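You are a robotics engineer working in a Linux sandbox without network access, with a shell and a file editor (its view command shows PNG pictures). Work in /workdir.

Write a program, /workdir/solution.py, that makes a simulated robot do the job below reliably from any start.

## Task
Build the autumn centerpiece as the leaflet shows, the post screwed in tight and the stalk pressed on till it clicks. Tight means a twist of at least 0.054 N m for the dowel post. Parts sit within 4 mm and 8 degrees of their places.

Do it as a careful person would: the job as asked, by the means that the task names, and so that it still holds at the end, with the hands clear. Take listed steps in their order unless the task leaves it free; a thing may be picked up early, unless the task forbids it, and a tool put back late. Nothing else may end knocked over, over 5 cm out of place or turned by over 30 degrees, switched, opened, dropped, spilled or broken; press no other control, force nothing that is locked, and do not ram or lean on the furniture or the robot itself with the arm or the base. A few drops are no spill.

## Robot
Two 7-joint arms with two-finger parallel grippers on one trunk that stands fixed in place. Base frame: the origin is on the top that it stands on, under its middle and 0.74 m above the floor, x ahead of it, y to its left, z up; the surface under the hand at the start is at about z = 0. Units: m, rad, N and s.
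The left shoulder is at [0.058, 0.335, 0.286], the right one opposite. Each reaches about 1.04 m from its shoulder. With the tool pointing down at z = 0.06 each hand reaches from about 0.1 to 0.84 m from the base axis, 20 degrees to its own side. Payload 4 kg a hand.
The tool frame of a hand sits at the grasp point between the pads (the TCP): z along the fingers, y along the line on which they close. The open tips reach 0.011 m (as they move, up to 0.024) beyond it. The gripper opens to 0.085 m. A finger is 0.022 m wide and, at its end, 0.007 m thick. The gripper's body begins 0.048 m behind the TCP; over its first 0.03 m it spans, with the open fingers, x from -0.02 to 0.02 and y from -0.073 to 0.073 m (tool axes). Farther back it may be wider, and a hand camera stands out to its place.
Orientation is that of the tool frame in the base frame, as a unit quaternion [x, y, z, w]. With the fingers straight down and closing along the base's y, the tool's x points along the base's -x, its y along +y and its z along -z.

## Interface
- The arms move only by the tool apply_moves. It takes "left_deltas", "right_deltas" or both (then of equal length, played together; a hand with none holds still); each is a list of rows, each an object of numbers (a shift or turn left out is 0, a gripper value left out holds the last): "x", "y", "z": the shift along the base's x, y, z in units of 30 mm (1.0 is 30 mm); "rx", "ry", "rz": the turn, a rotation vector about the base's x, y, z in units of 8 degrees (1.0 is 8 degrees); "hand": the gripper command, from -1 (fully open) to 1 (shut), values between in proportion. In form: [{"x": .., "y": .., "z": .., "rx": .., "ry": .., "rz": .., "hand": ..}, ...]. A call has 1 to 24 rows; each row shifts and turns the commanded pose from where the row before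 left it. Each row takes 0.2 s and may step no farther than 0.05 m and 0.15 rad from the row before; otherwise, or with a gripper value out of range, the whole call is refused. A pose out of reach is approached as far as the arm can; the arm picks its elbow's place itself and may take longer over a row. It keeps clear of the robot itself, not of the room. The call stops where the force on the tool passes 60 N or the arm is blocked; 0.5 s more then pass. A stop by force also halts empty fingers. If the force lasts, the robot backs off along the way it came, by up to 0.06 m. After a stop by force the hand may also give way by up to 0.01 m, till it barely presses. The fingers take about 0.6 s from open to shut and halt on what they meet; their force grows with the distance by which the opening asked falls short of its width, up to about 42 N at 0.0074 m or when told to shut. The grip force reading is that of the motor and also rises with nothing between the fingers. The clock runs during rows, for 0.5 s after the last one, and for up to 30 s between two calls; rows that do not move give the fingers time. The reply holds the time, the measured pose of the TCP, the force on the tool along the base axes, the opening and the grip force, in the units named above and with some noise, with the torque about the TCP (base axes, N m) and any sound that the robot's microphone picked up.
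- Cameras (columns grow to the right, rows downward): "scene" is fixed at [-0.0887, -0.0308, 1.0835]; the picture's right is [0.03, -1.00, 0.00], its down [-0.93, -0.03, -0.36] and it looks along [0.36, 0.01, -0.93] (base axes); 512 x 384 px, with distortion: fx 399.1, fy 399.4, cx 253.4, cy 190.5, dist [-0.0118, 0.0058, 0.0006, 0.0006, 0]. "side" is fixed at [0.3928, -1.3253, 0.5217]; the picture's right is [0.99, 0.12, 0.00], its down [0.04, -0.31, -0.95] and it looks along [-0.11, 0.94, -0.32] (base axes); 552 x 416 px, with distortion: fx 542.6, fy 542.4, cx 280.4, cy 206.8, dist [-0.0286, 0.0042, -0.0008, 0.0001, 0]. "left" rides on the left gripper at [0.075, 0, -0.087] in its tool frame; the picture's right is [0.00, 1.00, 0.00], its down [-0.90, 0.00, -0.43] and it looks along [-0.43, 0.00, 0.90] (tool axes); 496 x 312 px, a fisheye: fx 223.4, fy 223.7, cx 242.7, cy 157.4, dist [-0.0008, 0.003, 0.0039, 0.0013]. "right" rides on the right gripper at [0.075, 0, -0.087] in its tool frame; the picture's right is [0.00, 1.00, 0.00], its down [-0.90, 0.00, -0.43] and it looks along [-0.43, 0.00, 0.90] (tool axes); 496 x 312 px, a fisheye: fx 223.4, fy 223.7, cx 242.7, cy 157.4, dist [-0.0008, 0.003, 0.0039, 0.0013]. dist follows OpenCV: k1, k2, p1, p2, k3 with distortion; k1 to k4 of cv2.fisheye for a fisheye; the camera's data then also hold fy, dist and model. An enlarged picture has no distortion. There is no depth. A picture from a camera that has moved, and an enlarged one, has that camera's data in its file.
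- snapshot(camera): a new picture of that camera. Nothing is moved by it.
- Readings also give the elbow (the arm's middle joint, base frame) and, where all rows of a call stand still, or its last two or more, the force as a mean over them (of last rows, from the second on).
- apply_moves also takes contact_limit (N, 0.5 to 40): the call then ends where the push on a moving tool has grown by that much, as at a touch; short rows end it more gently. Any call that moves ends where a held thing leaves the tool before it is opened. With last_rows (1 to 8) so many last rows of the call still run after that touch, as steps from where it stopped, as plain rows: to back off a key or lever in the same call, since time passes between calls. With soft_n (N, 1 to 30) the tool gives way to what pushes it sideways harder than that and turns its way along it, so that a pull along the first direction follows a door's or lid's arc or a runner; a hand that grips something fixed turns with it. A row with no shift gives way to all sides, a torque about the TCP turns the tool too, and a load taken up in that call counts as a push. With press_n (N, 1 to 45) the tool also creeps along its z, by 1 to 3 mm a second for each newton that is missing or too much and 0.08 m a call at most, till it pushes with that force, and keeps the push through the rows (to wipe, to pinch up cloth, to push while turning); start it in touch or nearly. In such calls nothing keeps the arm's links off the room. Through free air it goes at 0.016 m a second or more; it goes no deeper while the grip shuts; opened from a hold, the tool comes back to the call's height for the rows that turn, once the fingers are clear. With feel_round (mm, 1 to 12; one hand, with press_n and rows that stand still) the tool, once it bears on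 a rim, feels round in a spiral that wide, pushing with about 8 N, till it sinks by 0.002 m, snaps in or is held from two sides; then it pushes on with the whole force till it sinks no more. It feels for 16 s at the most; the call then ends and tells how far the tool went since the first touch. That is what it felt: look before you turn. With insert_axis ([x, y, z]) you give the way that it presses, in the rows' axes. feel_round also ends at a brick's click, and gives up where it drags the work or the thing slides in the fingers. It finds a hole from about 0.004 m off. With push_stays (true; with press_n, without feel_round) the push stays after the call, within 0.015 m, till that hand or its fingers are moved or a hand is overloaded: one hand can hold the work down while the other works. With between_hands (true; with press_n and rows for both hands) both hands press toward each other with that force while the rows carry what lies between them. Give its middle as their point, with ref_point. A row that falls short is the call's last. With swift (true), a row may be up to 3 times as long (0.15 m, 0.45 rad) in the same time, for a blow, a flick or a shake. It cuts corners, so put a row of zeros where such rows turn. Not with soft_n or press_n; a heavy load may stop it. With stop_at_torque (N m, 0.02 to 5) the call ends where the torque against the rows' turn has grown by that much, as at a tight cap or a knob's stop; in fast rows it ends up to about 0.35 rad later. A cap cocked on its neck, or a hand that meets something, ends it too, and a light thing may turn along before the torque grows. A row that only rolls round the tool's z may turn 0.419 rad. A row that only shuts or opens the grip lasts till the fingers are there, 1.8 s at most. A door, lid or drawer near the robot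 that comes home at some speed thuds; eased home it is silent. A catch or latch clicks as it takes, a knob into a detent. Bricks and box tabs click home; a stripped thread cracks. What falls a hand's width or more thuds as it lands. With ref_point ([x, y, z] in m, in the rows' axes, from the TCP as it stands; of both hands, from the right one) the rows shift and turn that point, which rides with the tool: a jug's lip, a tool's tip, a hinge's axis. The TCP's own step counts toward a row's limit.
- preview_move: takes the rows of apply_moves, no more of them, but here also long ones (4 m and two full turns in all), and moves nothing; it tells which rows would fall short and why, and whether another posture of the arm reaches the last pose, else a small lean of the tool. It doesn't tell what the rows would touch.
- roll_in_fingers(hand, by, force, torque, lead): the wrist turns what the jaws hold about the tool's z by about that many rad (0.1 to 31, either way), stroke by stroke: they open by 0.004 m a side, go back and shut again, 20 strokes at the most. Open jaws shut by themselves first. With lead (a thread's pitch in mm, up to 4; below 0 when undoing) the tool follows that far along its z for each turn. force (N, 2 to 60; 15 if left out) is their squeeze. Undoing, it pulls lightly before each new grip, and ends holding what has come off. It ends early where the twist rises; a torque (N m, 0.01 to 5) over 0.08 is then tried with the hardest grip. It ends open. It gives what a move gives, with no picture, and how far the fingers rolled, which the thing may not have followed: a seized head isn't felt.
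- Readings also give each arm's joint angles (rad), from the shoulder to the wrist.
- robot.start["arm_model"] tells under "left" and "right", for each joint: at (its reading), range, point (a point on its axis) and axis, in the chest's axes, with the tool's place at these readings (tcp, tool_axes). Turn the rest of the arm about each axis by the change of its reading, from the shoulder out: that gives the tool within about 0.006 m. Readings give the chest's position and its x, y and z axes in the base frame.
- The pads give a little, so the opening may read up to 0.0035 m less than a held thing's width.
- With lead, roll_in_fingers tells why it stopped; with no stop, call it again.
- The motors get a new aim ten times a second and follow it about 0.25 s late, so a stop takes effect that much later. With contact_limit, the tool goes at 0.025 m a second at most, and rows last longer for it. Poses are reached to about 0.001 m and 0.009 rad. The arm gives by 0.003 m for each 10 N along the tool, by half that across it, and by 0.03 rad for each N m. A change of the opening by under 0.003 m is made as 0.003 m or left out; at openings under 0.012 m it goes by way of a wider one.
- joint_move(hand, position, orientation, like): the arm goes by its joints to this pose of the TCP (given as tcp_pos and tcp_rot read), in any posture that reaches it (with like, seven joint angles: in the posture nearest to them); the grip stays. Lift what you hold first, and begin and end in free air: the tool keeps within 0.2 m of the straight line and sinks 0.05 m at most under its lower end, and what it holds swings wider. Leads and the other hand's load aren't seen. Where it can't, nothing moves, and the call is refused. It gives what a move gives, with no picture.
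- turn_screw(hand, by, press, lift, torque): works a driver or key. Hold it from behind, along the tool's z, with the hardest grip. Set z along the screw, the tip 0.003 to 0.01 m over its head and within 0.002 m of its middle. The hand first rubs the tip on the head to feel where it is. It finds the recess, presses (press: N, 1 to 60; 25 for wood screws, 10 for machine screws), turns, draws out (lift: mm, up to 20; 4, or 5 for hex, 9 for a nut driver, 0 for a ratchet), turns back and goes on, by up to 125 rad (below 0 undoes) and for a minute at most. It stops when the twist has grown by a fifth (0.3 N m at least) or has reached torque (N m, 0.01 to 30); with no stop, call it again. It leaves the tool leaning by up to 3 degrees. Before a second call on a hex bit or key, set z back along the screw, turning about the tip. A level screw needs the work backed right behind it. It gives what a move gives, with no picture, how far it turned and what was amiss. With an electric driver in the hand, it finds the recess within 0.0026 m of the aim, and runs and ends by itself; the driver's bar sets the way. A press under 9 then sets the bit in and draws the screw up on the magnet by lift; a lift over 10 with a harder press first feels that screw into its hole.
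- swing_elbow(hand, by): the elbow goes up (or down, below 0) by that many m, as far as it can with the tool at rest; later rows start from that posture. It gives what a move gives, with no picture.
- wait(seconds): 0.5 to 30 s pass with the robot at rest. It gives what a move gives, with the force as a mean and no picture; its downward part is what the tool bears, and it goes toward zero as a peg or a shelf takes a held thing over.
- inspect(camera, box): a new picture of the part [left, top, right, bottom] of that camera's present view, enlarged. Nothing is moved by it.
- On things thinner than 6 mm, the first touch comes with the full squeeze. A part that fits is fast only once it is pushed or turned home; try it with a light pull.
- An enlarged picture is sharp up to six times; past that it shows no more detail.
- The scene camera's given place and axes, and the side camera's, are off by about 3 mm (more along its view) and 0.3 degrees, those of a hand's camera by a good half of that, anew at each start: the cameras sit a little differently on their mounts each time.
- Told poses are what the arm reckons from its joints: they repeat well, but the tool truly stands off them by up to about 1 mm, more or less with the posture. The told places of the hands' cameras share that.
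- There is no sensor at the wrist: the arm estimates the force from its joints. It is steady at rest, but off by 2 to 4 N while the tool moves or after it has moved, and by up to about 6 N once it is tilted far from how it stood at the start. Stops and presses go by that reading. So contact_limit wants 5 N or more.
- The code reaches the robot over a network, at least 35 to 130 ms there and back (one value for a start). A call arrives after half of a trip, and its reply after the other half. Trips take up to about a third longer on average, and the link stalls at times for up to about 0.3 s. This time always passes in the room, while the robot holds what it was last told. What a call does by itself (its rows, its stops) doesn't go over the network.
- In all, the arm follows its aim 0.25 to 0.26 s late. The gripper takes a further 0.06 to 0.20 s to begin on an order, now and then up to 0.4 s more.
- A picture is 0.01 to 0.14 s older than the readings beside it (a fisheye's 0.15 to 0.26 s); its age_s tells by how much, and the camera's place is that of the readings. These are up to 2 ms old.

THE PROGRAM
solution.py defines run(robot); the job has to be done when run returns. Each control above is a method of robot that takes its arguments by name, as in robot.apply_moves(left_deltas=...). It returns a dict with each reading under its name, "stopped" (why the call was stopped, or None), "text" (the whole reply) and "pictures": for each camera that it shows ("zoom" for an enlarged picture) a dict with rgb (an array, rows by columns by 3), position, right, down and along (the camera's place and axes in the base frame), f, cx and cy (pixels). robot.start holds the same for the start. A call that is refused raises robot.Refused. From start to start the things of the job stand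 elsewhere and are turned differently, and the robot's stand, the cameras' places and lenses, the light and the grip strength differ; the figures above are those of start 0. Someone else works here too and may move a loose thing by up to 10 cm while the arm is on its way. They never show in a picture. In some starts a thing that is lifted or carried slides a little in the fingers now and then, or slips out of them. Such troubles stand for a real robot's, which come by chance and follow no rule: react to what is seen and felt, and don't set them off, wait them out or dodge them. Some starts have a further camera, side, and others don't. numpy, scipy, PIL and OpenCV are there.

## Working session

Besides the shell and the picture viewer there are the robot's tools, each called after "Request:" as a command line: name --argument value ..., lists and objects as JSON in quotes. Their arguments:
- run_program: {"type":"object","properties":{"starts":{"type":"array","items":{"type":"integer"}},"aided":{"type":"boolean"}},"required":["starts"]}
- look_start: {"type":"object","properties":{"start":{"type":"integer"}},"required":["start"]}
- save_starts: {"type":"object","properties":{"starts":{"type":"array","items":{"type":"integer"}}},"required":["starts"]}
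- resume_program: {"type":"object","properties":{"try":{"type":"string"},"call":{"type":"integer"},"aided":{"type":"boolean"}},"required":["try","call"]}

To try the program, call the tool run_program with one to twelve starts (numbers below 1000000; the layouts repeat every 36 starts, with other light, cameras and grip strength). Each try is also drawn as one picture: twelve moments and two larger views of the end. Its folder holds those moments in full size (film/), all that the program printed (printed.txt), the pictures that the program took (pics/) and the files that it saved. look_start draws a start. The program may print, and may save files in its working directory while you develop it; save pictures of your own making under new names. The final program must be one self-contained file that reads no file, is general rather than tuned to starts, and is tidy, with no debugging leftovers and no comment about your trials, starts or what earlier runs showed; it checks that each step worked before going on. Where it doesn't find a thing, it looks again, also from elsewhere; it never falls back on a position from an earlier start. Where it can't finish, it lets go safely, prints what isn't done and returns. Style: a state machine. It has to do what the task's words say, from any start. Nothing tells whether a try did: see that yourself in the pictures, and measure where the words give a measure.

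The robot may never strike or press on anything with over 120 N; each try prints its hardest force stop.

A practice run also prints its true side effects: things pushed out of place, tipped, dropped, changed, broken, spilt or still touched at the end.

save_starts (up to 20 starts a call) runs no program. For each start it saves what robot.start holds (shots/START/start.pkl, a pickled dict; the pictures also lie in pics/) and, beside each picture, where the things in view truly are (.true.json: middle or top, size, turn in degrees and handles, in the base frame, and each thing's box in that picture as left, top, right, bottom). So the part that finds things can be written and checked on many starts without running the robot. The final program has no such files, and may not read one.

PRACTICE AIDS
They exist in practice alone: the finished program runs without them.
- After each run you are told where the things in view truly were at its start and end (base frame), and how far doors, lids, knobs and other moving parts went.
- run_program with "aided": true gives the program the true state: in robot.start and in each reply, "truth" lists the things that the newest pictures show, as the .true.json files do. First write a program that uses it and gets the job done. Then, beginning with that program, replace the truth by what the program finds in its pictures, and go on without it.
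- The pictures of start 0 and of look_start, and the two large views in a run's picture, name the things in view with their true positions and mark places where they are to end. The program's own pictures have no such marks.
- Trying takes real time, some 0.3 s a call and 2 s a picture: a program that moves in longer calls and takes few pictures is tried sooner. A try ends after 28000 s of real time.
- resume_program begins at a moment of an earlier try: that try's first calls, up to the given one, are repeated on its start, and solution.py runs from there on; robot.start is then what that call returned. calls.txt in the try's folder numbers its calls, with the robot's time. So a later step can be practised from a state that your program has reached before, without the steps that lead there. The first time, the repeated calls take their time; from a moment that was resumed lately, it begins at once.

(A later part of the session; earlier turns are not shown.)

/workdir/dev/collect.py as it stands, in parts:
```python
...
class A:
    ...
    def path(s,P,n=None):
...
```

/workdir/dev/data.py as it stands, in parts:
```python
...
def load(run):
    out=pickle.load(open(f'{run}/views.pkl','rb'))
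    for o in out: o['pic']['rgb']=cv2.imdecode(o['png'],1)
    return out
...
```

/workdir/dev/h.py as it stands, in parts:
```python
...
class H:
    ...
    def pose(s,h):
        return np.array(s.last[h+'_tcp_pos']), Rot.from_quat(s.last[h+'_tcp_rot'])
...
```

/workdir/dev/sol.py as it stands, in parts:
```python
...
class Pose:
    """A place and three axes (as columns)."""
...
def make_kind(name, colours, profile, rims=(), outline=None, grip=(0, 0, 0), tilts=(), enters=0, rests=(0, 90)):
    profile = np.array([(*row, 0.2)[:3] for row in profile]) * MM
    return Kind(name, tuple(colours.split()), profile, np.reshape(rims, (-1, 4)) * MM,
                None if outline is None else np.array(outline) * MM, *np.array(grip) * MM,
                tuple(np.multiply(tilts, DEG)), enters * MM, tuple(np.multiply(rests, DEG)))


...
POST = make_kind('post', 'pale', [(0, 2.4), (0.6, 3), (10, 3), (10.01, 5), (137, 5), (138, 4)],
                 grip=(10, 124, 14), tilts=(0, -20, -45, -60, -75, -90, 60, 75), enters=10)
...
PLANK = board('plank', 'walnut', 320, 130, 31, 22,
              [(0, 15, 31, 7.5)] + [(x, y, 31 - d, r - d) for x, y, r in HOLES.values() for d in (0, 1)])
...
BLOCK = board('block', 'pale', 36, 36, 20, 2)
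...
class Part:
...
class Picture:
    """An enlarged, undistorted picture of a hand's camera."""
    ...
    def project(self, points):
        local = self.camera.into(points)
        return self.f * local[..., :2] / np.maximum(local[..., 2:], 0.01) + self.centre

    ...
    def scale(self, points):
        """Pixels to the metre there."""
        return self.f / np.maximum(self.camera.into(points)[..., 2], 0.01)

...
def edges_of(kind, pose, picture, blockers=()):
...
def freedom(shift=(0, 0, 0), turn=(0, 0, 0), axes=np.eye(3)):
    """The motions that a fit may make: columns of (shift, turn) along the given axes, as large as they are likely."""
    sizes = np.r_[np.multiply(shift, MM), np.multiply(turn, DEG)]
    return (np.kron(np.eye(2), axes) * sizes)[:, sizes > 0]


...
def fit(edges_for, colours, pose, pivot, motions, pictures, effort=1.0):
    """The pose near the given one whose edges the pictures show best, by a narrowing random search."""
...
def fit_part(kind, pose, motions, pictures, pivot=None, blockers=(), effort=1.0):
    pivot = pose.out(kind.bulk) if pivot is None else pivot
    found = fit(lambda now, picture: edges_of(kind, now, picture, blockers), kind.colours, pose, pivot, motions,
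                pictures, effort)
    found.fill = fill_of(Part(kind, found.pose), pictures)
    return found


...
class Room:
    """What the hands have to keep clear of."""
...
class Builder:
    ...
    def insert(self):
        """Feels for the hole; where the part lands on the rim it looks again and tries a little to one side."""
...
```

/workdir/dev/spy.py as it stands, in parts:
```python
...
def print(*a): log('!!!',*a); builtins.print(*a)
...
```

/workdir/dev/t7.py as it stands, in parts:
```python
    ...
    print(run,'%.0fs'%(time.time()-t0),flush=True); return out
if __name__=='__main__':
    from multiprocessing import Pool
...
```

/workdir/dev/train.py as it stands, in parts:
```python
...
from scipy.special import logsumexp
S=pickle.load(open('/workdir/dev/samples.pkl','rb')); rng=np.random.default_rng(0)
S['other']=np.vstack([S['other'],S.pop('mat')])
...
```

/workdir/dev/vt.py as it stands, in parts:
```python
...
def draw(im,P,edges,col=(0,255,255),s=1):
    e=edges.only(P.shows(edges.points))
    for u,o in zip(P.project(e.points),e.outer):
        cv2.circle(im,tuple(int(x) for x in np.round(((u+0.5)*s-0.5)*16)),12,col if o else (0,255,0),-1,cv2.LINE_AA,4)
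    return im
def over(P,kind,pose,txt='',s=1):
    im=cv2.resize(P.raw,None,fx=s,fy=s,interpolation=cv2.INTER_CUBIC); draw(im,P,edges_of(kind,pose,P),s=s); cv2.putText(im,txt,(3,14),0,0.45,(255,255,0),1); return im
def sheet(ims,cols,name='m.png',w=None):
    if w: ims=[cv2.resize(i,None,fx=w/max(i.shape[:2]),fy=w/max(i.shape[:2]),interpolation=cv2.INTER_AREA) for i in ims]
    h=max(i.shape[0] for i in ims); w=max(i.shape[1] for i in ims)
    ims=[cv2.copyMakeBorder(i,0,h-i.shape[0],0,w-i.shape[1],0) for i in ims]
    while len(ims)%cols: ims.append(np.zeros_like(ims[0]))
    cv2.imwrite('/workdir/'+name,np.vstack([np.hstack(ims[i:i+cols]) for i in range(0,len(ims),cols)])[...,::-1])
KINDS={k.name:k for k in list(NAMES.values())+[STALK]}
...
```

```bash
cd /workdir && cat src/e_arm.py src/f_plan.py; cat dev/vt.py
```

```text
# ---------------------------------------------------------------- the arms

OPEN = 0.085
TOUCH, PUSH = 8, 13      # N: what ends a move that should be free, and one that seats a part
UPPER_ARM, FOREARM, WRIST = 0.4208, 0.3144, 0.3095


def camera_pose(data):
    axes = np.array([data['right'], data['down'], data['along']]).T
    return Pose(data['position'], Rotation.from_matrix(axes).as_matrix())


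def rows_between(start, poses):
    rows = []
    for pose in poses:
        step = np.r_[(pose.p - start.p) / 0.03, rotvec(pose.axes @ start.axes.T) / (8 * DEG)]
        rows.append(dict(zip(('x', 'y', 'z', 'rx', 'ry', 'rz'), map(float, step))))
        start = pose
    return rows


def straight(start, end, step=0.045):
    count = max(np.linalg.norm(end.p - start.p) / step,
                np.linalg.norm(rotvec(end.axes @ start.axes.T)) / 0.14, 1)
    count = int(np.ceil(count))
    return [start.toward(end, (i + 1) / count) for i in range(count)]


class Arm:
    """One arm: its readings, the pose last asked of it, and what it holds."""

    def __init__(self, robot, side):
        self.robot, self.side = robot, side
        self.sign = 1 if side == 'left' else -1
        self.shoulder = np.array([0.059, 0.335 * self.sign, 0.286])
        self.other = None
        self.load = None             # the held part, with its pose in the tool frame
        self.read(robot.start)
        self.aim = self.pose
        self.lens = robot.start['pictures'][side]
        self.mount = self.pose.inverse() @ camera_pose(self.lens)

    def read(self, reply):
        def reading(name):
            return np.array(reply[f'{self.side}_{name}'], float)
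        self.pose = Pose(reading('tcp_pos'), Rotation.from_quat(reading('tcp_rot')).as_matrix())
        self.joints, self.force = reading('joint angles'), reading('wrist_force')
        self.width = float(reading('grip_width'))

    def call(self, control, **arguments):
        """Runs a control. After a stop, or a control that moves by itself, the aim is where the tool is."""
        reply = getattr(self.robot, control)(**arguments)
        self.read(reply)
        self.other.read(reply)
        if reply['stopped'] or control != 'apply_moves':
            self.aim = self.pose
        return reply

    def play(self, poses, opening=None, **options):
        """Runs through the poses, one a row. Returns the last reply."""
        rows = rows_between(self.aim, poses)
        if opening is not None:
            rows[0]['hand'] = float(np.clip(1 - 2 * opening / OPEN, -1, 1))
        for first in range(0, len(rows), 24):
            self.aim = poses[min(first + 24, len(poses)) - 1]
            reply = self.call('apply_moves', **{f'{self.side}_deltas': rows[first:first + 24]}, **options)
            if reply['stopped']:
                break
        return reply

    def slide(self, target, step=0.045, **options):
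        return self.play(straight(self.aim, target, step) + [target], **options)

    def set_fingers(self, opening):
        row = {'hand': float(np.clip(1 - 2 * opening / OPEN, -1, 1))}
        return self.call('apply_moves', **{f'{self.side}_deltas': [row]})

    def picture(self, box, focus):
        data = self.robot.inspect(camera=self.side, box=[int(edge) for edge in box])['pictures']['zoom']
        tool = Pose(self.pose.p, camera_pose(data).axes @ self.mount.axes.T)
        return Picture(data, tool @ self.mount, tool, self.width, focus, self.load and self.held())

    def look(self, point, reach):
        """An enlarged picture of what lies within reach of a point."""
        seen = (self.pose @ self.mount).into(point)
        angle = np.arctan2(np.hypot(seen[0], seen[1]), seen[2])
        middle = [self.lens['cx'], self.lens['cy']] + self.lens['f'] * angle * unit(seen[:2])
        half = np.clip(self.lens['f'] * np.arctan(reach / np.linalg.norm(seen)), 42, 150)
        middle = np.clip(middle, half, np.array(self.lens['rgb'].shape[1::-1]) - half)
        return self.picture(np.r_[middle - half, middle + half], point)

    def look_wide(self):
        """Two enlarged pictures of the table beyond the fingers."""
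        camera = self.pose @ self.mount
        sight = camera.axes @ [0, -0.3, 1]
        focus = camera.p + sight * (0.03 - camera.p[2]) / sight[2]
        x, y = self.lens['cx'], self.lens['cy']
        return [self.picture([left, y - 147, left + 170, y + 23], focus) for left in (x - 155, x - 15)]

    def calibrate(self):
        """Finds where the camera truly sits from where it sees the finger pads."""
        pictures = []
        for opening in (0.03, 0.06):
            self.set_fingers(opening)
            pictures.append(self.look(self.pose.out([0, 0, 0.003]), opening / 2 + 0.016))
        found = fit(lambda now, picture: pad_edges(picture.tool.shifted(now.p), picture.opening), (), Pose([0, 0, 0]),
                    self.pose.p, freedom((1.8, 1.3, 2.2), axes=self.pose.axes), pictures, effort=3)
        if found.support > 0.6:
            self.mount = self.mount.shifted(-found.pose.p @ self.pose.axes)
        self.set_fingers(OPEN)

    def held(self):
        """The held part as it stands in the room."""
        return Part(self.load.kind, self.pose @ self.load.pose)

    def balls(self):
        hand = hand_balls(min(max(self.width, 0), OPEN))
        return hand if self.load is None else np.vstack([hand, part_balls(self.load)])

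    def posture(self, places, axes):
        """With the elbow up: the wrist's distance, its bend, and the hand's twist from the last joint's stop."""
        fingers = axes[..., 2]
        reach = places - WRIST * fingers - self.shoulder
        distance = np.linalg.norm(reach, axis=-1)
        ahead = unit(reach)
        upward = unit(UP - ahead * ahead[..., 2:])
        cosine = np.clip((FOREARM ** 2 + distance ** 2 - UPPER_ARM ** 2) / (2 * FOREARM * distance), -1, 1)
        forearm = ahead * cosine[..., None] - upward * np.sqrt(1 - cosine ** 2)[..., None]
        hinge = unit(np.cross(forearm, fingers))
        twist = np.arctan2((hinge * axes[..., 0]).sum(-1), (hinge * axes[..., 1]).sum(-1))
        bend = np.arccos(np.clip((forearm * fingers).sum(-1), -1, 1))
        return distance, bend, (-self.sign * twist) % (2 * np.pi)

    def strain(self, places, axes):
        """A cost that grows toward the limits of the arm's reach, and is infinite beyond them."""
        distance, bend, twist = self.posture(places, axes)
        margin = np.min([(distance - 0.255) / 0.04, (0.715 - distance) / 0.04, (2.1 - bend) / 0.2,
                         (bend - 0.15) / 0.2, (twist - 0.1) / 0.25, (5.95 - twist) / 0.25], axis=0)
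        return np.where(margin > 0, np.exp(-2 * np.maximum(margin, 0)), np.inf)

    def swing(self, start, end, twist=None):
        """Poses from start to end round the shoulder, turning the way that the last joint allows."""
        def polar(pose):
            x, y, z = pose.p - self.shoulder
            return np.array([np.hypot(x, y), np.arctan2(y, x), z])
        if twist is None:
            twist = self.posture(start.p, start.axes)[2]
        first, last = polar(start), polar(end)
        yaw = yaw_of(start.axes)
        expected = last[1] - first[1] + self.sign * (self.posture(end.p, end.axes)[2] - twist)
        turn = expected + wrap(yaw_of(end.axes) - yaw - expected)
        lean = spin(-yaw * UP) @ start.axes
        relean = rotvec(spin(-(yaw + turn) * UP) @ end.axes @ lean.T)
        length = np.linalg.norm((last - first) * [1, max(first[0], last[0]), 1])
        count = int(np.ceil(max(length / 0.047, (abs(turn) + np.linalg.norm(relean)) / 0.145, 1)))
        poses = []
        for share in np.arange(1, count + 1) / count:
            radius, azimuth, height = first + share * (last - first)
            poses.append(Pose(self.shoulder + radius * heading(azimuth) + height * UP,
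                              spin((yaw + share * turn) * UP) @ spin(share * relean) @ lean))
        return poses

    def route(self, start, end, room, balls, twist=None):
        """Straight up, across clear of everything, and straight down."""
        across = [start] + self.swing(start, end, twist)
        places = np.array([pose.p for pose in across])
        points, radii = placed_balls(balls, places, np.array([pose.axes for pose in across]))
        obstacles = room.obstacles()
        level = (places[:, 2] + rise_needed(points, radii, obstacles[obstacles[:, -1] < 0.27], 0.022)).max()
        above_start, above_end = (pose.raised(max(level - pose.p[2], 0)) for pose in (start, end))
        poses = straight(start, above_start) + [above_start] if level > start.p[2] else []
        poses += self.swing(above_start, above_end, twist) + [above_end]
        return poses + (straight(above_end, end) + [end] if level > end.p[2] else [])

    def route_from_here(self, end, room):
        return self.route(self.aim, end, room, self.balls(), np.pi - self.joints[6])

    def reaches(self, poses):
        """Asks the robot whether the arm can follow these poses from where it is."""
        picks = sorted(set(np.linspace(len(poses) - 1, 0, 24).round().astype(int)))
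        rows = rows_between(self.aim, [poses[i] for i in picks])
        try:
            return 'fall short' not in self.robot.preview_move(**{f'{self.side}_deltas': rows})['text']
        except self.robot.Refused:
            return False

    def travel(self, end, room, opening=None):
        if np.linalg.norm(self.aim.p - self.pose.p) > 0.003:
            self.aim = self.pose
        self.expect_at(end, self.play(self.route_from_here(end, room), opening))

    def go(self, end, step=0.02, **options):
        """A straight move that must get there."""
        self.expect_at(end, self.slide(end, step, **options))

    def dock(self, target, gap, tip=(0, 0, 0)):
        """Comes to a gap above the target. Returns the aim that makes up for the arm's miss at a point of the tool."""
        self.go(target.raised(gap), contact_limit=TOUCH)
        return target.shifted(target.raised(gap).out(tip) - self.pose.out(tip))

    def clear_of(self, room, pose, margin=0.015):
        """The pose, raised as far as needed for the hand and its load to be above everything."""
        obstacles = room.obstacles()
        points, radii = placed_balls(self.balls(), pose.p[None], pose.axes[None])
        return pose.raised(max(rise_needed(points, radii, obstacles[obstacles[:, -1] < 0.27], margin)[0], 0))

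    def expect_at(self, pose, reply):
        if reply['stopped']:
            raise Trouble(f"the {self.side} arm was stopped on its way: {reply['stopped']}")
        off = np.linalg.norm(self.pose.p - pose.p) + 0.1 * np.linalg.norm(rotvec(self.pose.axes @ pose.axes.T))
        if off > 0.008:
            self.aim = self.pose
            raise Trouble(f'the {self.side} arm fell short by {off:.3f} m')


# ---------------------------------------------------------------- choosing viewpoints and grips

@dataclass
class Option:
    """A pose of the tool that is free and within reach."""
    cost: float
    pose: Pose
    opening: float = OPEN
    drop: float = 0.0      # how far over its seat the part is let go


@dataclass
class Plan:
    cost: float
    pick: Option
    place: Option


def nearby(prisms, point, reach=0.35):
    return prisms[[beside(point, obstacle) < reach for obstacle in prisms]]


def crowding(arm, room, balls, places, axes, prisms, gap=0.0005):
    """For each pose, a cost for narrow gaps and strained postures; infinite where the hand doesn't fit."""
    lifted = np.c_[places[:, :2], np.maximum(places[:, 2] + 0.04, np.minimum(places[:, 2] + 0.1, 0.26))]
    cost = arm.strain(places, axes) + arm.strain(lifted, axes)
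    able = np.isfinite(cost)
    if able.any():
        points, radii = placed_balls(balls, places[able], axes[able])
        gaps = clearances(points, radii, prisms)
        blocked = (gaps.min(1) < gap) | room.under_shelf(points + (lifted - places)[able, None], radii)
        cost[able] += np.where(blocked, np.inf, 3 * np.exp(-np.maximum(gaps, 0) / 0.004).sum(1))
    return cost


def options_of(costs, places, axes, **details):
    return [Option(costs[i], Pose(places[i], axes[i]), **details) for i in np.flatnonzero(np.isfinite(costs))]


def distinct(options, count):
    """The cheapest options that differ in their direction."""
    kept = []
    for option in sorted(options, key=lambda option: option.cost):
        if len(kept) < count and all(option.pose.axes[:, 1] @ other.pose.axes[:, 1] < 0.9 for other in kept):
            kept.append(option)
    return kept


def viewpoints(arm, room, point, distance, leans, stride=0.0, subject=None):
    """Tool poses from which the camera sees a point, also from a stride to either side, best first."""
    yaws, options = np.arange(0, 360, 15) * DEG, []
    prisms, balls = nearby(room.obstacles(), point, 0.5), arm.balls()
    others = [part for part in room.loose + room.built
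              if part is not subject and np.linalg.norm(part.middle - point) < 0.2]
    around = point + 0.018 * heading(np.arange(6) * 60 * DEG)
    for rank, lean in enumerate(leans):
        axes = tool_axes(yaws, lean - 15 * DEG)
        eyes = point - distance * (heading(yaws) * np.sin(lean) - UP * np.cos(lean))
        places = eyes - axes @ arm.mount.p
        costs = 0.7 * rank + 0.1 * abs(arm.posture(places, axes)[2] - np.pi + arm.joints[6])
        for step in {-stride, stride}:
            costs += crowding(arm, room, balls, places + step * axes[..., 1], axes, prisms, gap=0.02)
            for i in np.flatnonzero(np.isfinite(costs)):
                eye = eyes[i] + step * axes[i, :, 1]
                costs[i] += 5 * room.hidden(eye, point) + 4 * sum(part.covers(eye, around).mean() for part in others)
        options += options_of(costs, places, axes)
    return [option.pose for option in distinct(options, 6)]


def turns_of(kind):
    """The turns about its axis that leave a part looking the same."""
    return spin(np.multiply.outer([0, np.pi] if kind.flat else np.arange(0, 360, 7.5) * DEG, UP))


def grip_of(kind, tilt, depth):
    """The tool's pose in the frame of a part that lies so deep between the fingers."""
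    axes = tool_axes(0.0, tilt)
    return Pose(kind.grip_at * UP - axes[:, 2] * (fingertip(kind.width) - depth), axes)


def tool_poses(kind, pose, grip):
    """Places and axes of the tool for a grip on a part, all round it."""
    frames = pose.axes @ turns_of(kind)
    return pose.p + frames @ grip.p, frames @ grip.axes


def pick_options(arm, room, part, grip):
    kind = part.kind
    places, axes = tool_poses(kind, part.pose, grip)
    able = (abs(axes[:, 2, 1]) < 0.27) & (axes[:, 2, 2] < -0.5)
    places, axes = places[able], axes[able]
    prisms = nearby(room.obstacles(without=part), part.middle)
    options = []
    for spare, price in ((0.016, 0.0), (0.009, 0.5), (0.005, 1.5)) if able.any() else ():
        opening = min(max(kind.width, 2 * kind.radius * (not kind.flat)) + spare, OPEN)
        balls = np.vstack([hand_balls(opening), hand_balls(kind.width, tips_only=True)])
        costs = crowding(arm, room, balls, places, axes, prisms) + price + 4 * abs(axes[:, 2, 1])
        options += options_of(costs, places, axes, opening=opening)
    return options


def place_options(arm, room, kind, grip, seat, without=None):
    places, axes = tool_poses(kind, seat, grip)
    opening = min(kind.width + 0.009, OPEN)
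    balls = np.vstack([hand_balls(kind.width), hand_balls(opening)])
    prisms = nearby(room.obstacles(without), seat.p)
    options = []
    for drop in (0.0, 0.004, 0.008, 0.012) if kind.enters == 0 else (0.0,):
        costs = crowding(arm, room, balls, places + drop * UP, axes, prisms) + 150 * drop
        options += options_of(costs, places + drop * UP, axes, opening=opening, drop=drop)
    return options


def plans(arm, room, part, seat, tilts):
    """Ways to take a part to a seat in one grip, best first."""
    kind, found = part.kind, []
    for rank, tilt in enumerate(tilts):
        if found and min(plan.cost for plan in found) < 0.3 * rank and len(found) > 12:
            break
        for depth in {kind.grip_depth, min(kind.grip_depth, 0.004), 0.0015}:
            grip = grip_of(kind, tilt, depth)
            picks = distinct(pick_options(arm, room, part, grip), 4)
            places = distinct(place_options(arm, room, kind, grip, seat, part), 4) if picks else []
            for pick in picks:
                for place in places:
                    twists = [arm.posture(option.pose.p, option.pose.axes)[2] for option in (pick, place)]
                    price = 0.3 * rank + 3 * (1 - depth / kind.grip_depth) + 0.03 * abs(twists[0] - twists[1])
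                    found.append(Plan(pick.cost + place.cost + price, pick, place))
    return sorted(found, key=lambda plan: plan.cost)


def free_places(arm, room, without, count):
    """The roomiest places on the table or a tray within the arm's easy reach."""
    xs, ys = np.meshgrid(np.arange(0.14, 0.5, 0.02), np.arange(-0.5, 0.5, 0.02))
    points = np.c_[xs.ravel(), ys.ravel(), np.zeros(xs.size)]
    room_around = np.full(len(points), 0.1)
    for obstacle in room.obstacles(without)[1:]:
        side = beside(points, obstacle)
        room_around = np.minimum(room_around, 2 * abs(side) if obstacle[-1] <= TRAY.height else side)
    between = (points[:, 1] < room.trays['left'].p[1] + 0.1) & (points[:, 1] > room.trays['right'].p[1] - 0.1)
    distance = np.linalg.norm((points - arm.shoulder)[:, :2], axis=1)
    worth = np.where(between, room_around - 0.15 * abs(distance - 0.38), -1)
    places = []
    for point in points[np.argsort(-worth)]:
        if len(places) < count and all(np.linalg.norm(point[:2] - other[:2]) > 0.08 for other in places):
            places.append(point + room.floor(point) * UP)
    return places


def stopovers(arm, room, part):
    """Poses in which a part may be set down to be taken with a better grip, the most helpful first."""
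    kind = part.kind
    if kind.flat:
        return [riser for riser in room.risers()
                if all(np.linalg.norm(other.middle - riser.p) > 0.06 for other in room.loose if other is not part)]
    places = free_places(arm, room, part, 3)
    poses = [Pose(place) for place in places] if kind.profile[0, 1] > 0.007 else []
    if kind.rests[1] > 60 * DEG:
        for place in places:
            for yaw in np.arange(0, 360, 60) * DEG:
                axes = spin(yaw * UP) @ spin([0, kind.rests[1], 0])
                poses.append(Pose(place + kind.depth_under(kind.rests[1]) * UP - axes @ kind.bulk, axes))
    return poses
from truth import *
import pickle,time
np.set_printoptions(precision=2,suppress=True,linewidth=200)
MOUNT0=Pose(np.array([75,0,-87])*MM,np.array([[0,1,0],[-0.9027,0,-0.4302],[-0.4302,0,0.9027]]).T)
def picture_of(v,offset=(0,0,0)):
    d=dict(v['pic']); d['rgb']=cv2.imdecode(v['png'],1)
    ax=np.array([d['right'],d['down'],d['along']]).T; u,_,w=np.linalg.svd(ax); ax=u@w
    if 'tool' in v: p=v['tool'][0]; wd=v['width']
    else: p=v['reading'][v['side']+'_tcp_pos']; wd=v['reading'][v['side']+'_grip_width']
    tool=Pose(p,ax@MOUNT0.axes.T)
    P=Picture(d,Pose(tool.out(MOUNT0.p+offset),ax),tool,wd,None)
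    P.focus=v['focus'] if 'focus' in v else P.at_height(P.size/2,0.03) if v['tag'] in('survey','pre','aside','after') else tool.out([0,0,0.02])
    P.v=v; P.raw=d['rgb']; return P
def views(run): return pickle.load(open(f'/workdir/runs/{run}/views.pkl','rb'))
def draw(im,P,edges,col=(0,255,255),s=1):
    e=edges.only(P.shows(edges.points))
    for u,o in zip(P.project(e.points),e.outer):
        cv2.circle(im,tuple(int(x) for x in np.round(((u+0.5)*s-0.5)*16)),12,col if o else (0,255,0),-1,cv2.LINE_AA,4)
    return im
def over(P,kind,pose,txt='',s=1):
    im=cv2.resize(P.raw,None,fx=s,fy=s,interpolation=cv2.INTER_CUBIC); draw(im,P,edges_of(kind,pose,P),s=s); cv2.putText(im,txt,(3,14),0,0.45,(255,255,0),1); return im
def sheet(ims,cols,name='m.png',w=None):
    if w: ims=[cv2.resize(i,None,fx=w/max(i.shape[:2]),fy=w/max(i.shape[:2]),interpolation=cv2.INTER_AREA) for i in ims]
    h=max(i.shape[0] for i in ims); w=max(i.shape[1] for i in ims)
    ims=[cv2.copyMakeBorder(i,0,h-i.shape[0],0,w-i.shape[1],0) for i in ims]
    while len(ims)%cols: ims.append(np.zeros_like(ims[0]))
    cv2.imwrite('/workdir/'+name,np.vstack([np.hstack(ims[i:i+cols]) for i in range(0,len(ims),cols)])[...,::-1])
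KINDS={k.name:k for k in list(NAMES.values())+[STALK]}

def silhouette(P,part,shrink,zr=None):
    m=np.zeros(P.rgb.shape[:2],'u1'); k=part.kind
    if P.camera.into(part.middle)[2]<0.05: return m>0
    if k.flat:
        O=k.outline*(1-shrink/k.outline.max(0))
        for z in ((k.height,) if shrink>0 else np.linspace(0,k.height,6)): cv2.fillPoly(m,[P.project(part.pose.out(np.c_[O,np.full(len(O),z)])).round().astype('i4')],1)
        if shrink>0:
            for x,y,z,r in k.rims: cv2.fillPoly(m,[P.project(part.pose.out(heading(np.linspace(0,6.28,20))*(r+0.001)+[x,y,k.height])).round().astype('i4')],0)
        return m>0
    lo,hi=zr or (0,k.height); zs=np.linspace(lo+shrink,hi-shrink,16); H=heading(np.linspace(0,6.283,24))
    C=[P.project(part.pose.out(H*max(k.radius_at(np.clip(z,1e-4,k.height-1e-4))-shrink,1e-4)+z*UP)) for z in zs]
    for A,B in zip(C,C[1:]): cv2.fillConvexPoly(m,cv2.convexHull(np.r_[A,B].round().astype('i4')),1)
    return m>0
```

```bash
cd /workdir && cat dev/truth.py | head -40; cat > dev/rv.py <<'EOF'
# viewer for rec.pkl
import sys,os; sys.path.insert(0,'/workdir/dev')
from vt import *
KINDS['plank']=PLANK
import glob
def rundir(r):
    return r if os.path.isdir(r) else sorted(glob.glob(f'/workdir/runs/{r}*'))[-1]
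def records(r):
    out=[]
    with open(rundir(r)+'/rec.pkl','rb') as f:
        while True:
            try: out.append(pickle.load(f))
            except Exception: break
    return out
class Rec:
    def __init__(s,r):
        R=records(r); s.pics={v['n']:v for v in R if v['type']=='pic'}; s.fits=[v for v in R if v['type']=='fit']; s.cache={}
    def __getitem__(s,n):
        if n not in s.cache:
            v=s.pics[n]; d=dict(v['pic']); d['rgb']=cv2.imdecode(v['png'],1)
            P=Picture(d,Pose(*v['camera']),Pose(*v['tool']),v['width'],v['focus'],v['load'] and Part(KINDS[v['load'][0]],Pose(*v['load'][1])))
            P.raw=d['rgb']; P.v=v; P.n=n; s.cache[n]=P
        return s.cache[n]
    def room(s,n):
        v=s.pics[n]; r=Room(); r.trays={k:Pose(*t) for k,t in v['trays'].items()}; r.plank=v['plank'] and Pose(*v['plank']); r.leaflet_y=v['leaflet']
        r.built=[Part(KINDS[k],Pose(*p)) for k,p in v['built']]; return r
    def shown(s,n,marks=True):
        P=s[n]; im=P.raw.copy()
        if marks:
            for f in s.fits:
                if n in f['pics'] and (marks=='all' or n==f['pics'][-1] or len(f['pics'])<=2): draw(im,P,edges_of(KINDS[f['kind']],Pose(*f['pose']),P))
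        cv2.putText(im,'%d %s %s'%(n,P.v['state'],P.v['step']),(3,22),0,0.7,(255,255,0),2); return im
if __name__=='__main__':
    R=Rec(sys.argv[1]); ns=[]
    for a in sys.argv[2].split(','): ns+=list(range(int(a.split('-')[0]),int(a.split('-')[-1])+1))
    cols=int(sys.argv[3]) if len(sys.argv)>3 else min(len(ns),4)
    sheet([R.shown(n,len(sys.argv)<5) for n in ns],cols,w=min(640,1600//cols))
EOF
python3 dev/rv.py 016_start3 15,16,33,34,36,43,44,42
```

```text
from sol import *
import json,glob
NAMES={'dowel post':POST,'large wooden leaf':LARGE_LEAF,'small wooden leaf':SMALL_LEAF,'orange wooden pumpkin':ORANGE,'lilac wooden pumpkin':LILAC,'cream wooden pumpkin':CREAM,'pegged pine cone':CONE,'candle holder':HOLDER,'red silk dahlia':RED,'yellow silk dahlia':YELLOW,'pink silk dahlia':PINK,'dinner candle':CANDLE}
def things(n):
    out={}
    for f in glob.glob(f'/workdir/shots/{n%36}/pics/*.true.json'):
        for t in json.load(open(f))['things']: out[(t['name'],tuple(t['centre']))]=t
    return list(out.values())
def part_of(t):
    k=NAMES[t['name']]; ax=spin(t['yaw']*DEG*UP)
    if t['tilt'] not in (0,180): ax=ax@spin([0,t['tilt']*DEG,0])
    return Part(k,Pose(np.array(t['centre'])-ax[:,2]*k.height/2,ax))
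def room_of(n):
    T=things(n); room=Room()
    post=[t for t in T if t['name']=='dowel post'][0]; off=np.array(post['centre'])-[0.445,0.28,0]; off[2]=0
    room.trays={'left':Pose(np.array([0.349,0.282,0])+off),'right':Pose(np.array([0.35,-0.33,0])+off)}
    room.leaflet_y=off[1]-(0.14 if n==0 else 0.0)
    for t in T:
        if t['name']=='centerpiece plank': room.plank=Pose([*t['centre'][:2],0],spin(t['yaw']*DEG*UP))
        elif t['name'] in NAMES: room.loose.append(part_of(t))
    return room
```

View /workdir/m.png

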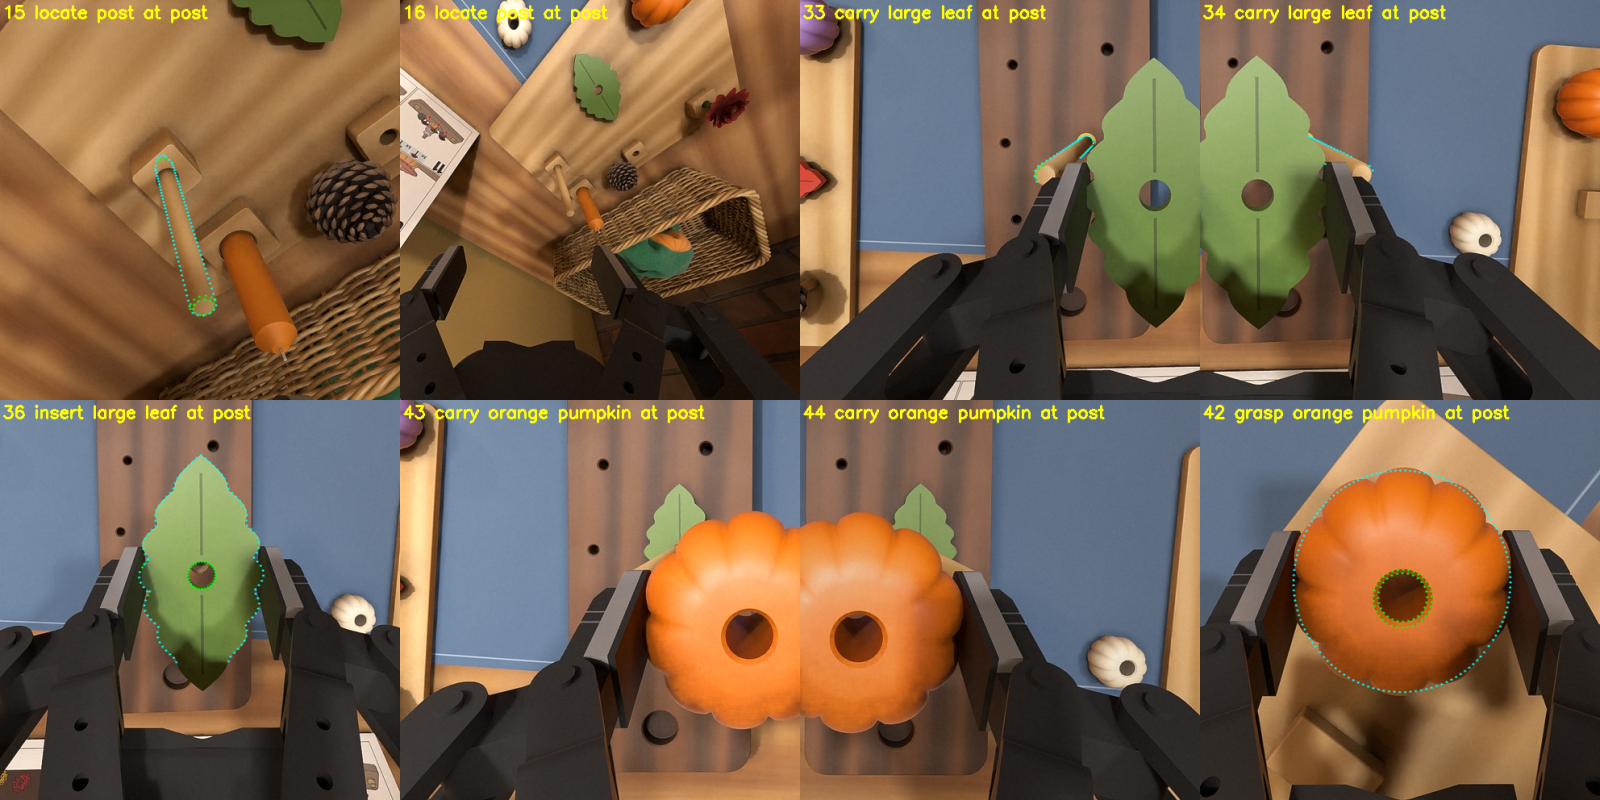

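```bash
cd /workdir && cat > /tmp/a.py <<'EOF'
import sys; sys.path.insert(0,'/workdir/dev')
from rv import *
R=Rec('016_start3')
ims=[]
for i,n in ((0,17),(1,21)):
    f=[f for f in R.fits if f['tag']=='locate'][i]; pose=Pose(*f['pose'])
    now=fit_part(POST,pose,freedom((3,3,0.7)),[R[n]])
    print(n,now.support,now.fill,(now.pose.p-pose.p)*1000)
    ims+= [R[n].raw, over(R[n],POST,now.pose)]
ims+=[R.shown(n) for n in (22,23,25,26)]
sheet(ims,4,w=400)
EOF
python3 /tmp/a.py
```

```text
17 0.3592559804156775 0.46356526019481514 [-0.04 -0.16  0.03]
21 0.6379836946111972 0.8864377858088567 [ 0.02 -0.41  0.07]
```

View /workdir/m.png

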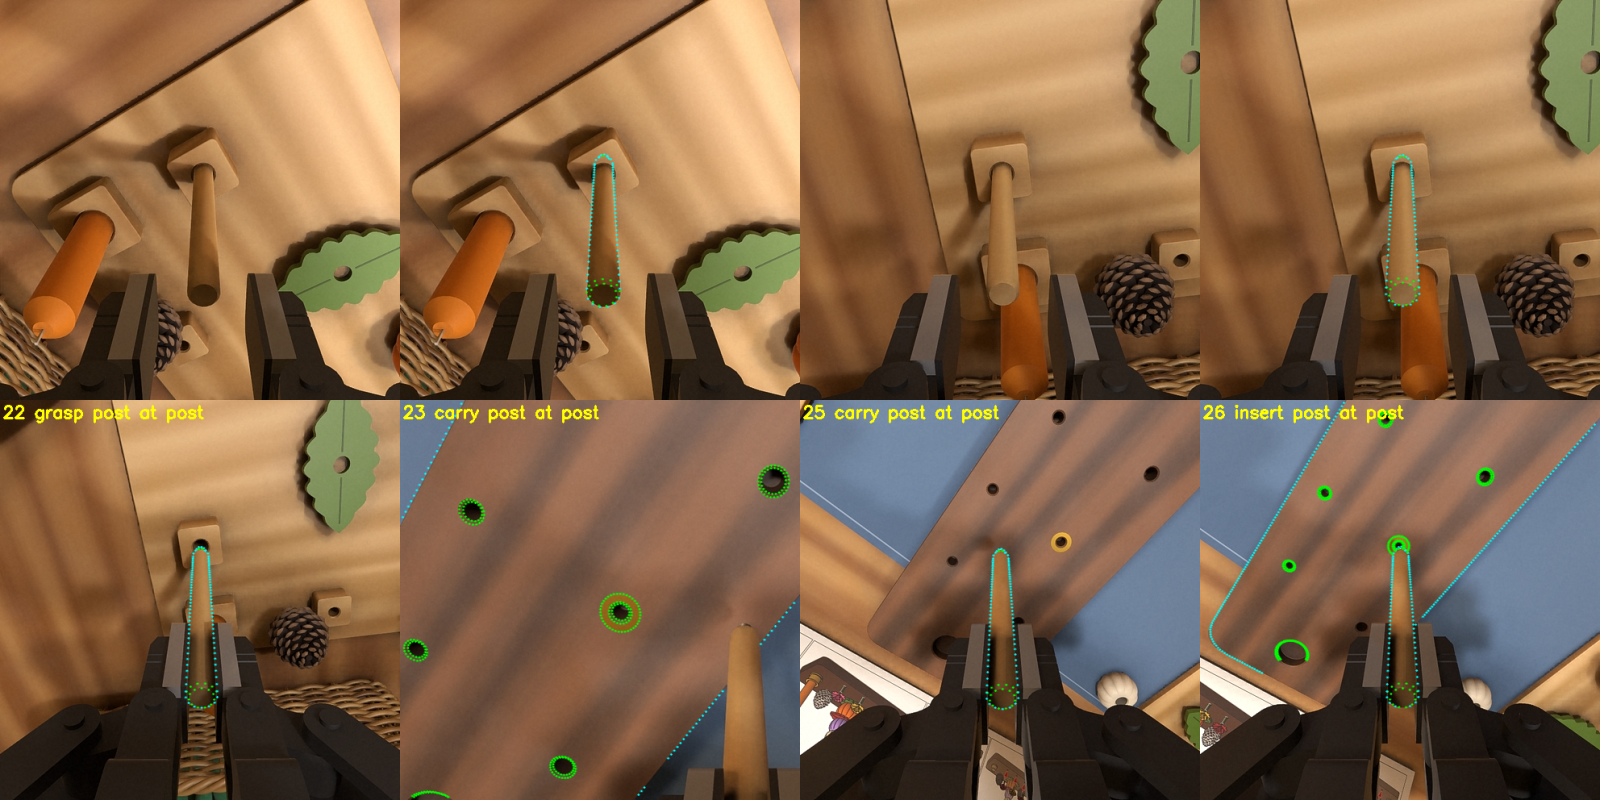

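```bash
cd /workdir && cat > /tmp/a.py <<'EOF'
import sys; sys.path.insert(0,'/workdir/dev')
from rv import *
R=Rec('016_start3')
ims=[]
for i,n in ((0,17),(1,21)):
    f=[f for f in R.fits if f['tag']=='locate'][i]; pose=Pose(*f['pose']); P=R[n]
    for r in (4.5,4.75,5):
        K=make_kind('post', 'pale', [(0, 2.4), (0.6, 3), (10, 3), (10.01, r), (137.3, r), (138, r-0.7)])
        a=fit_part(K,pose,freedom((3,3,0.7),(0.5,0.5,0)),[P],blockers=[Part(BLOCK,pose)])
        b=fit(lambda now,p:edges_of(K,now,p,[Part(BLOCK,pose)]),(),pose,pose.p,freedom((3,3,0.7),(0.5,0.5,0)),[P])
        print(n,r,a.support,b.support,P.rgb.shape,P.scale(pose.p))
    im=over(P,POST,a.pose,s=3); c=(P.project(pose.out([0,0,0.10]))*3).astype(int)
    ims.append(im[max(c[1]-400,0):c[1]+400,c[0]-200:c[0]+200])
P=R[23]; c=P.project(Pose(*P.v['load'][1]).p).astype(int); print(c,P.size)
ims.append(cv2.resize(P.raw[c[1]-40:c[1]+160,c[0]-50:c[0]+50],None,fx=4,fy=4,interpolation=cv2.INTER_CUBIC))
sheet(ims,3)
EOF
python3 /tmp/a.py
```

```text
17 4.5 0.3794240465650265 0.5340109073495349 (496, 496, 3) 2164.1581993852424
17 4.75 0.4420802758724695 0.5903007334182676 (496, 496, 3) 2164.1581993852424
17 5 0.3956373171382681 0.5311840381496826 (496, 496, 3) 2164.1581993852424
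21 4.5 0.6920142643522982 0.48586992615351193 (496, 496, 3) 2166.799615729454
21 4.75 0.734711584272529 0.5250315141934326 (496, 496, 3) 2166.799615729454
21 5 0.7559670709962528 0.5558863666448662 (496, 496, 3) 2166.799615729454
[426 283] [496 496]
```

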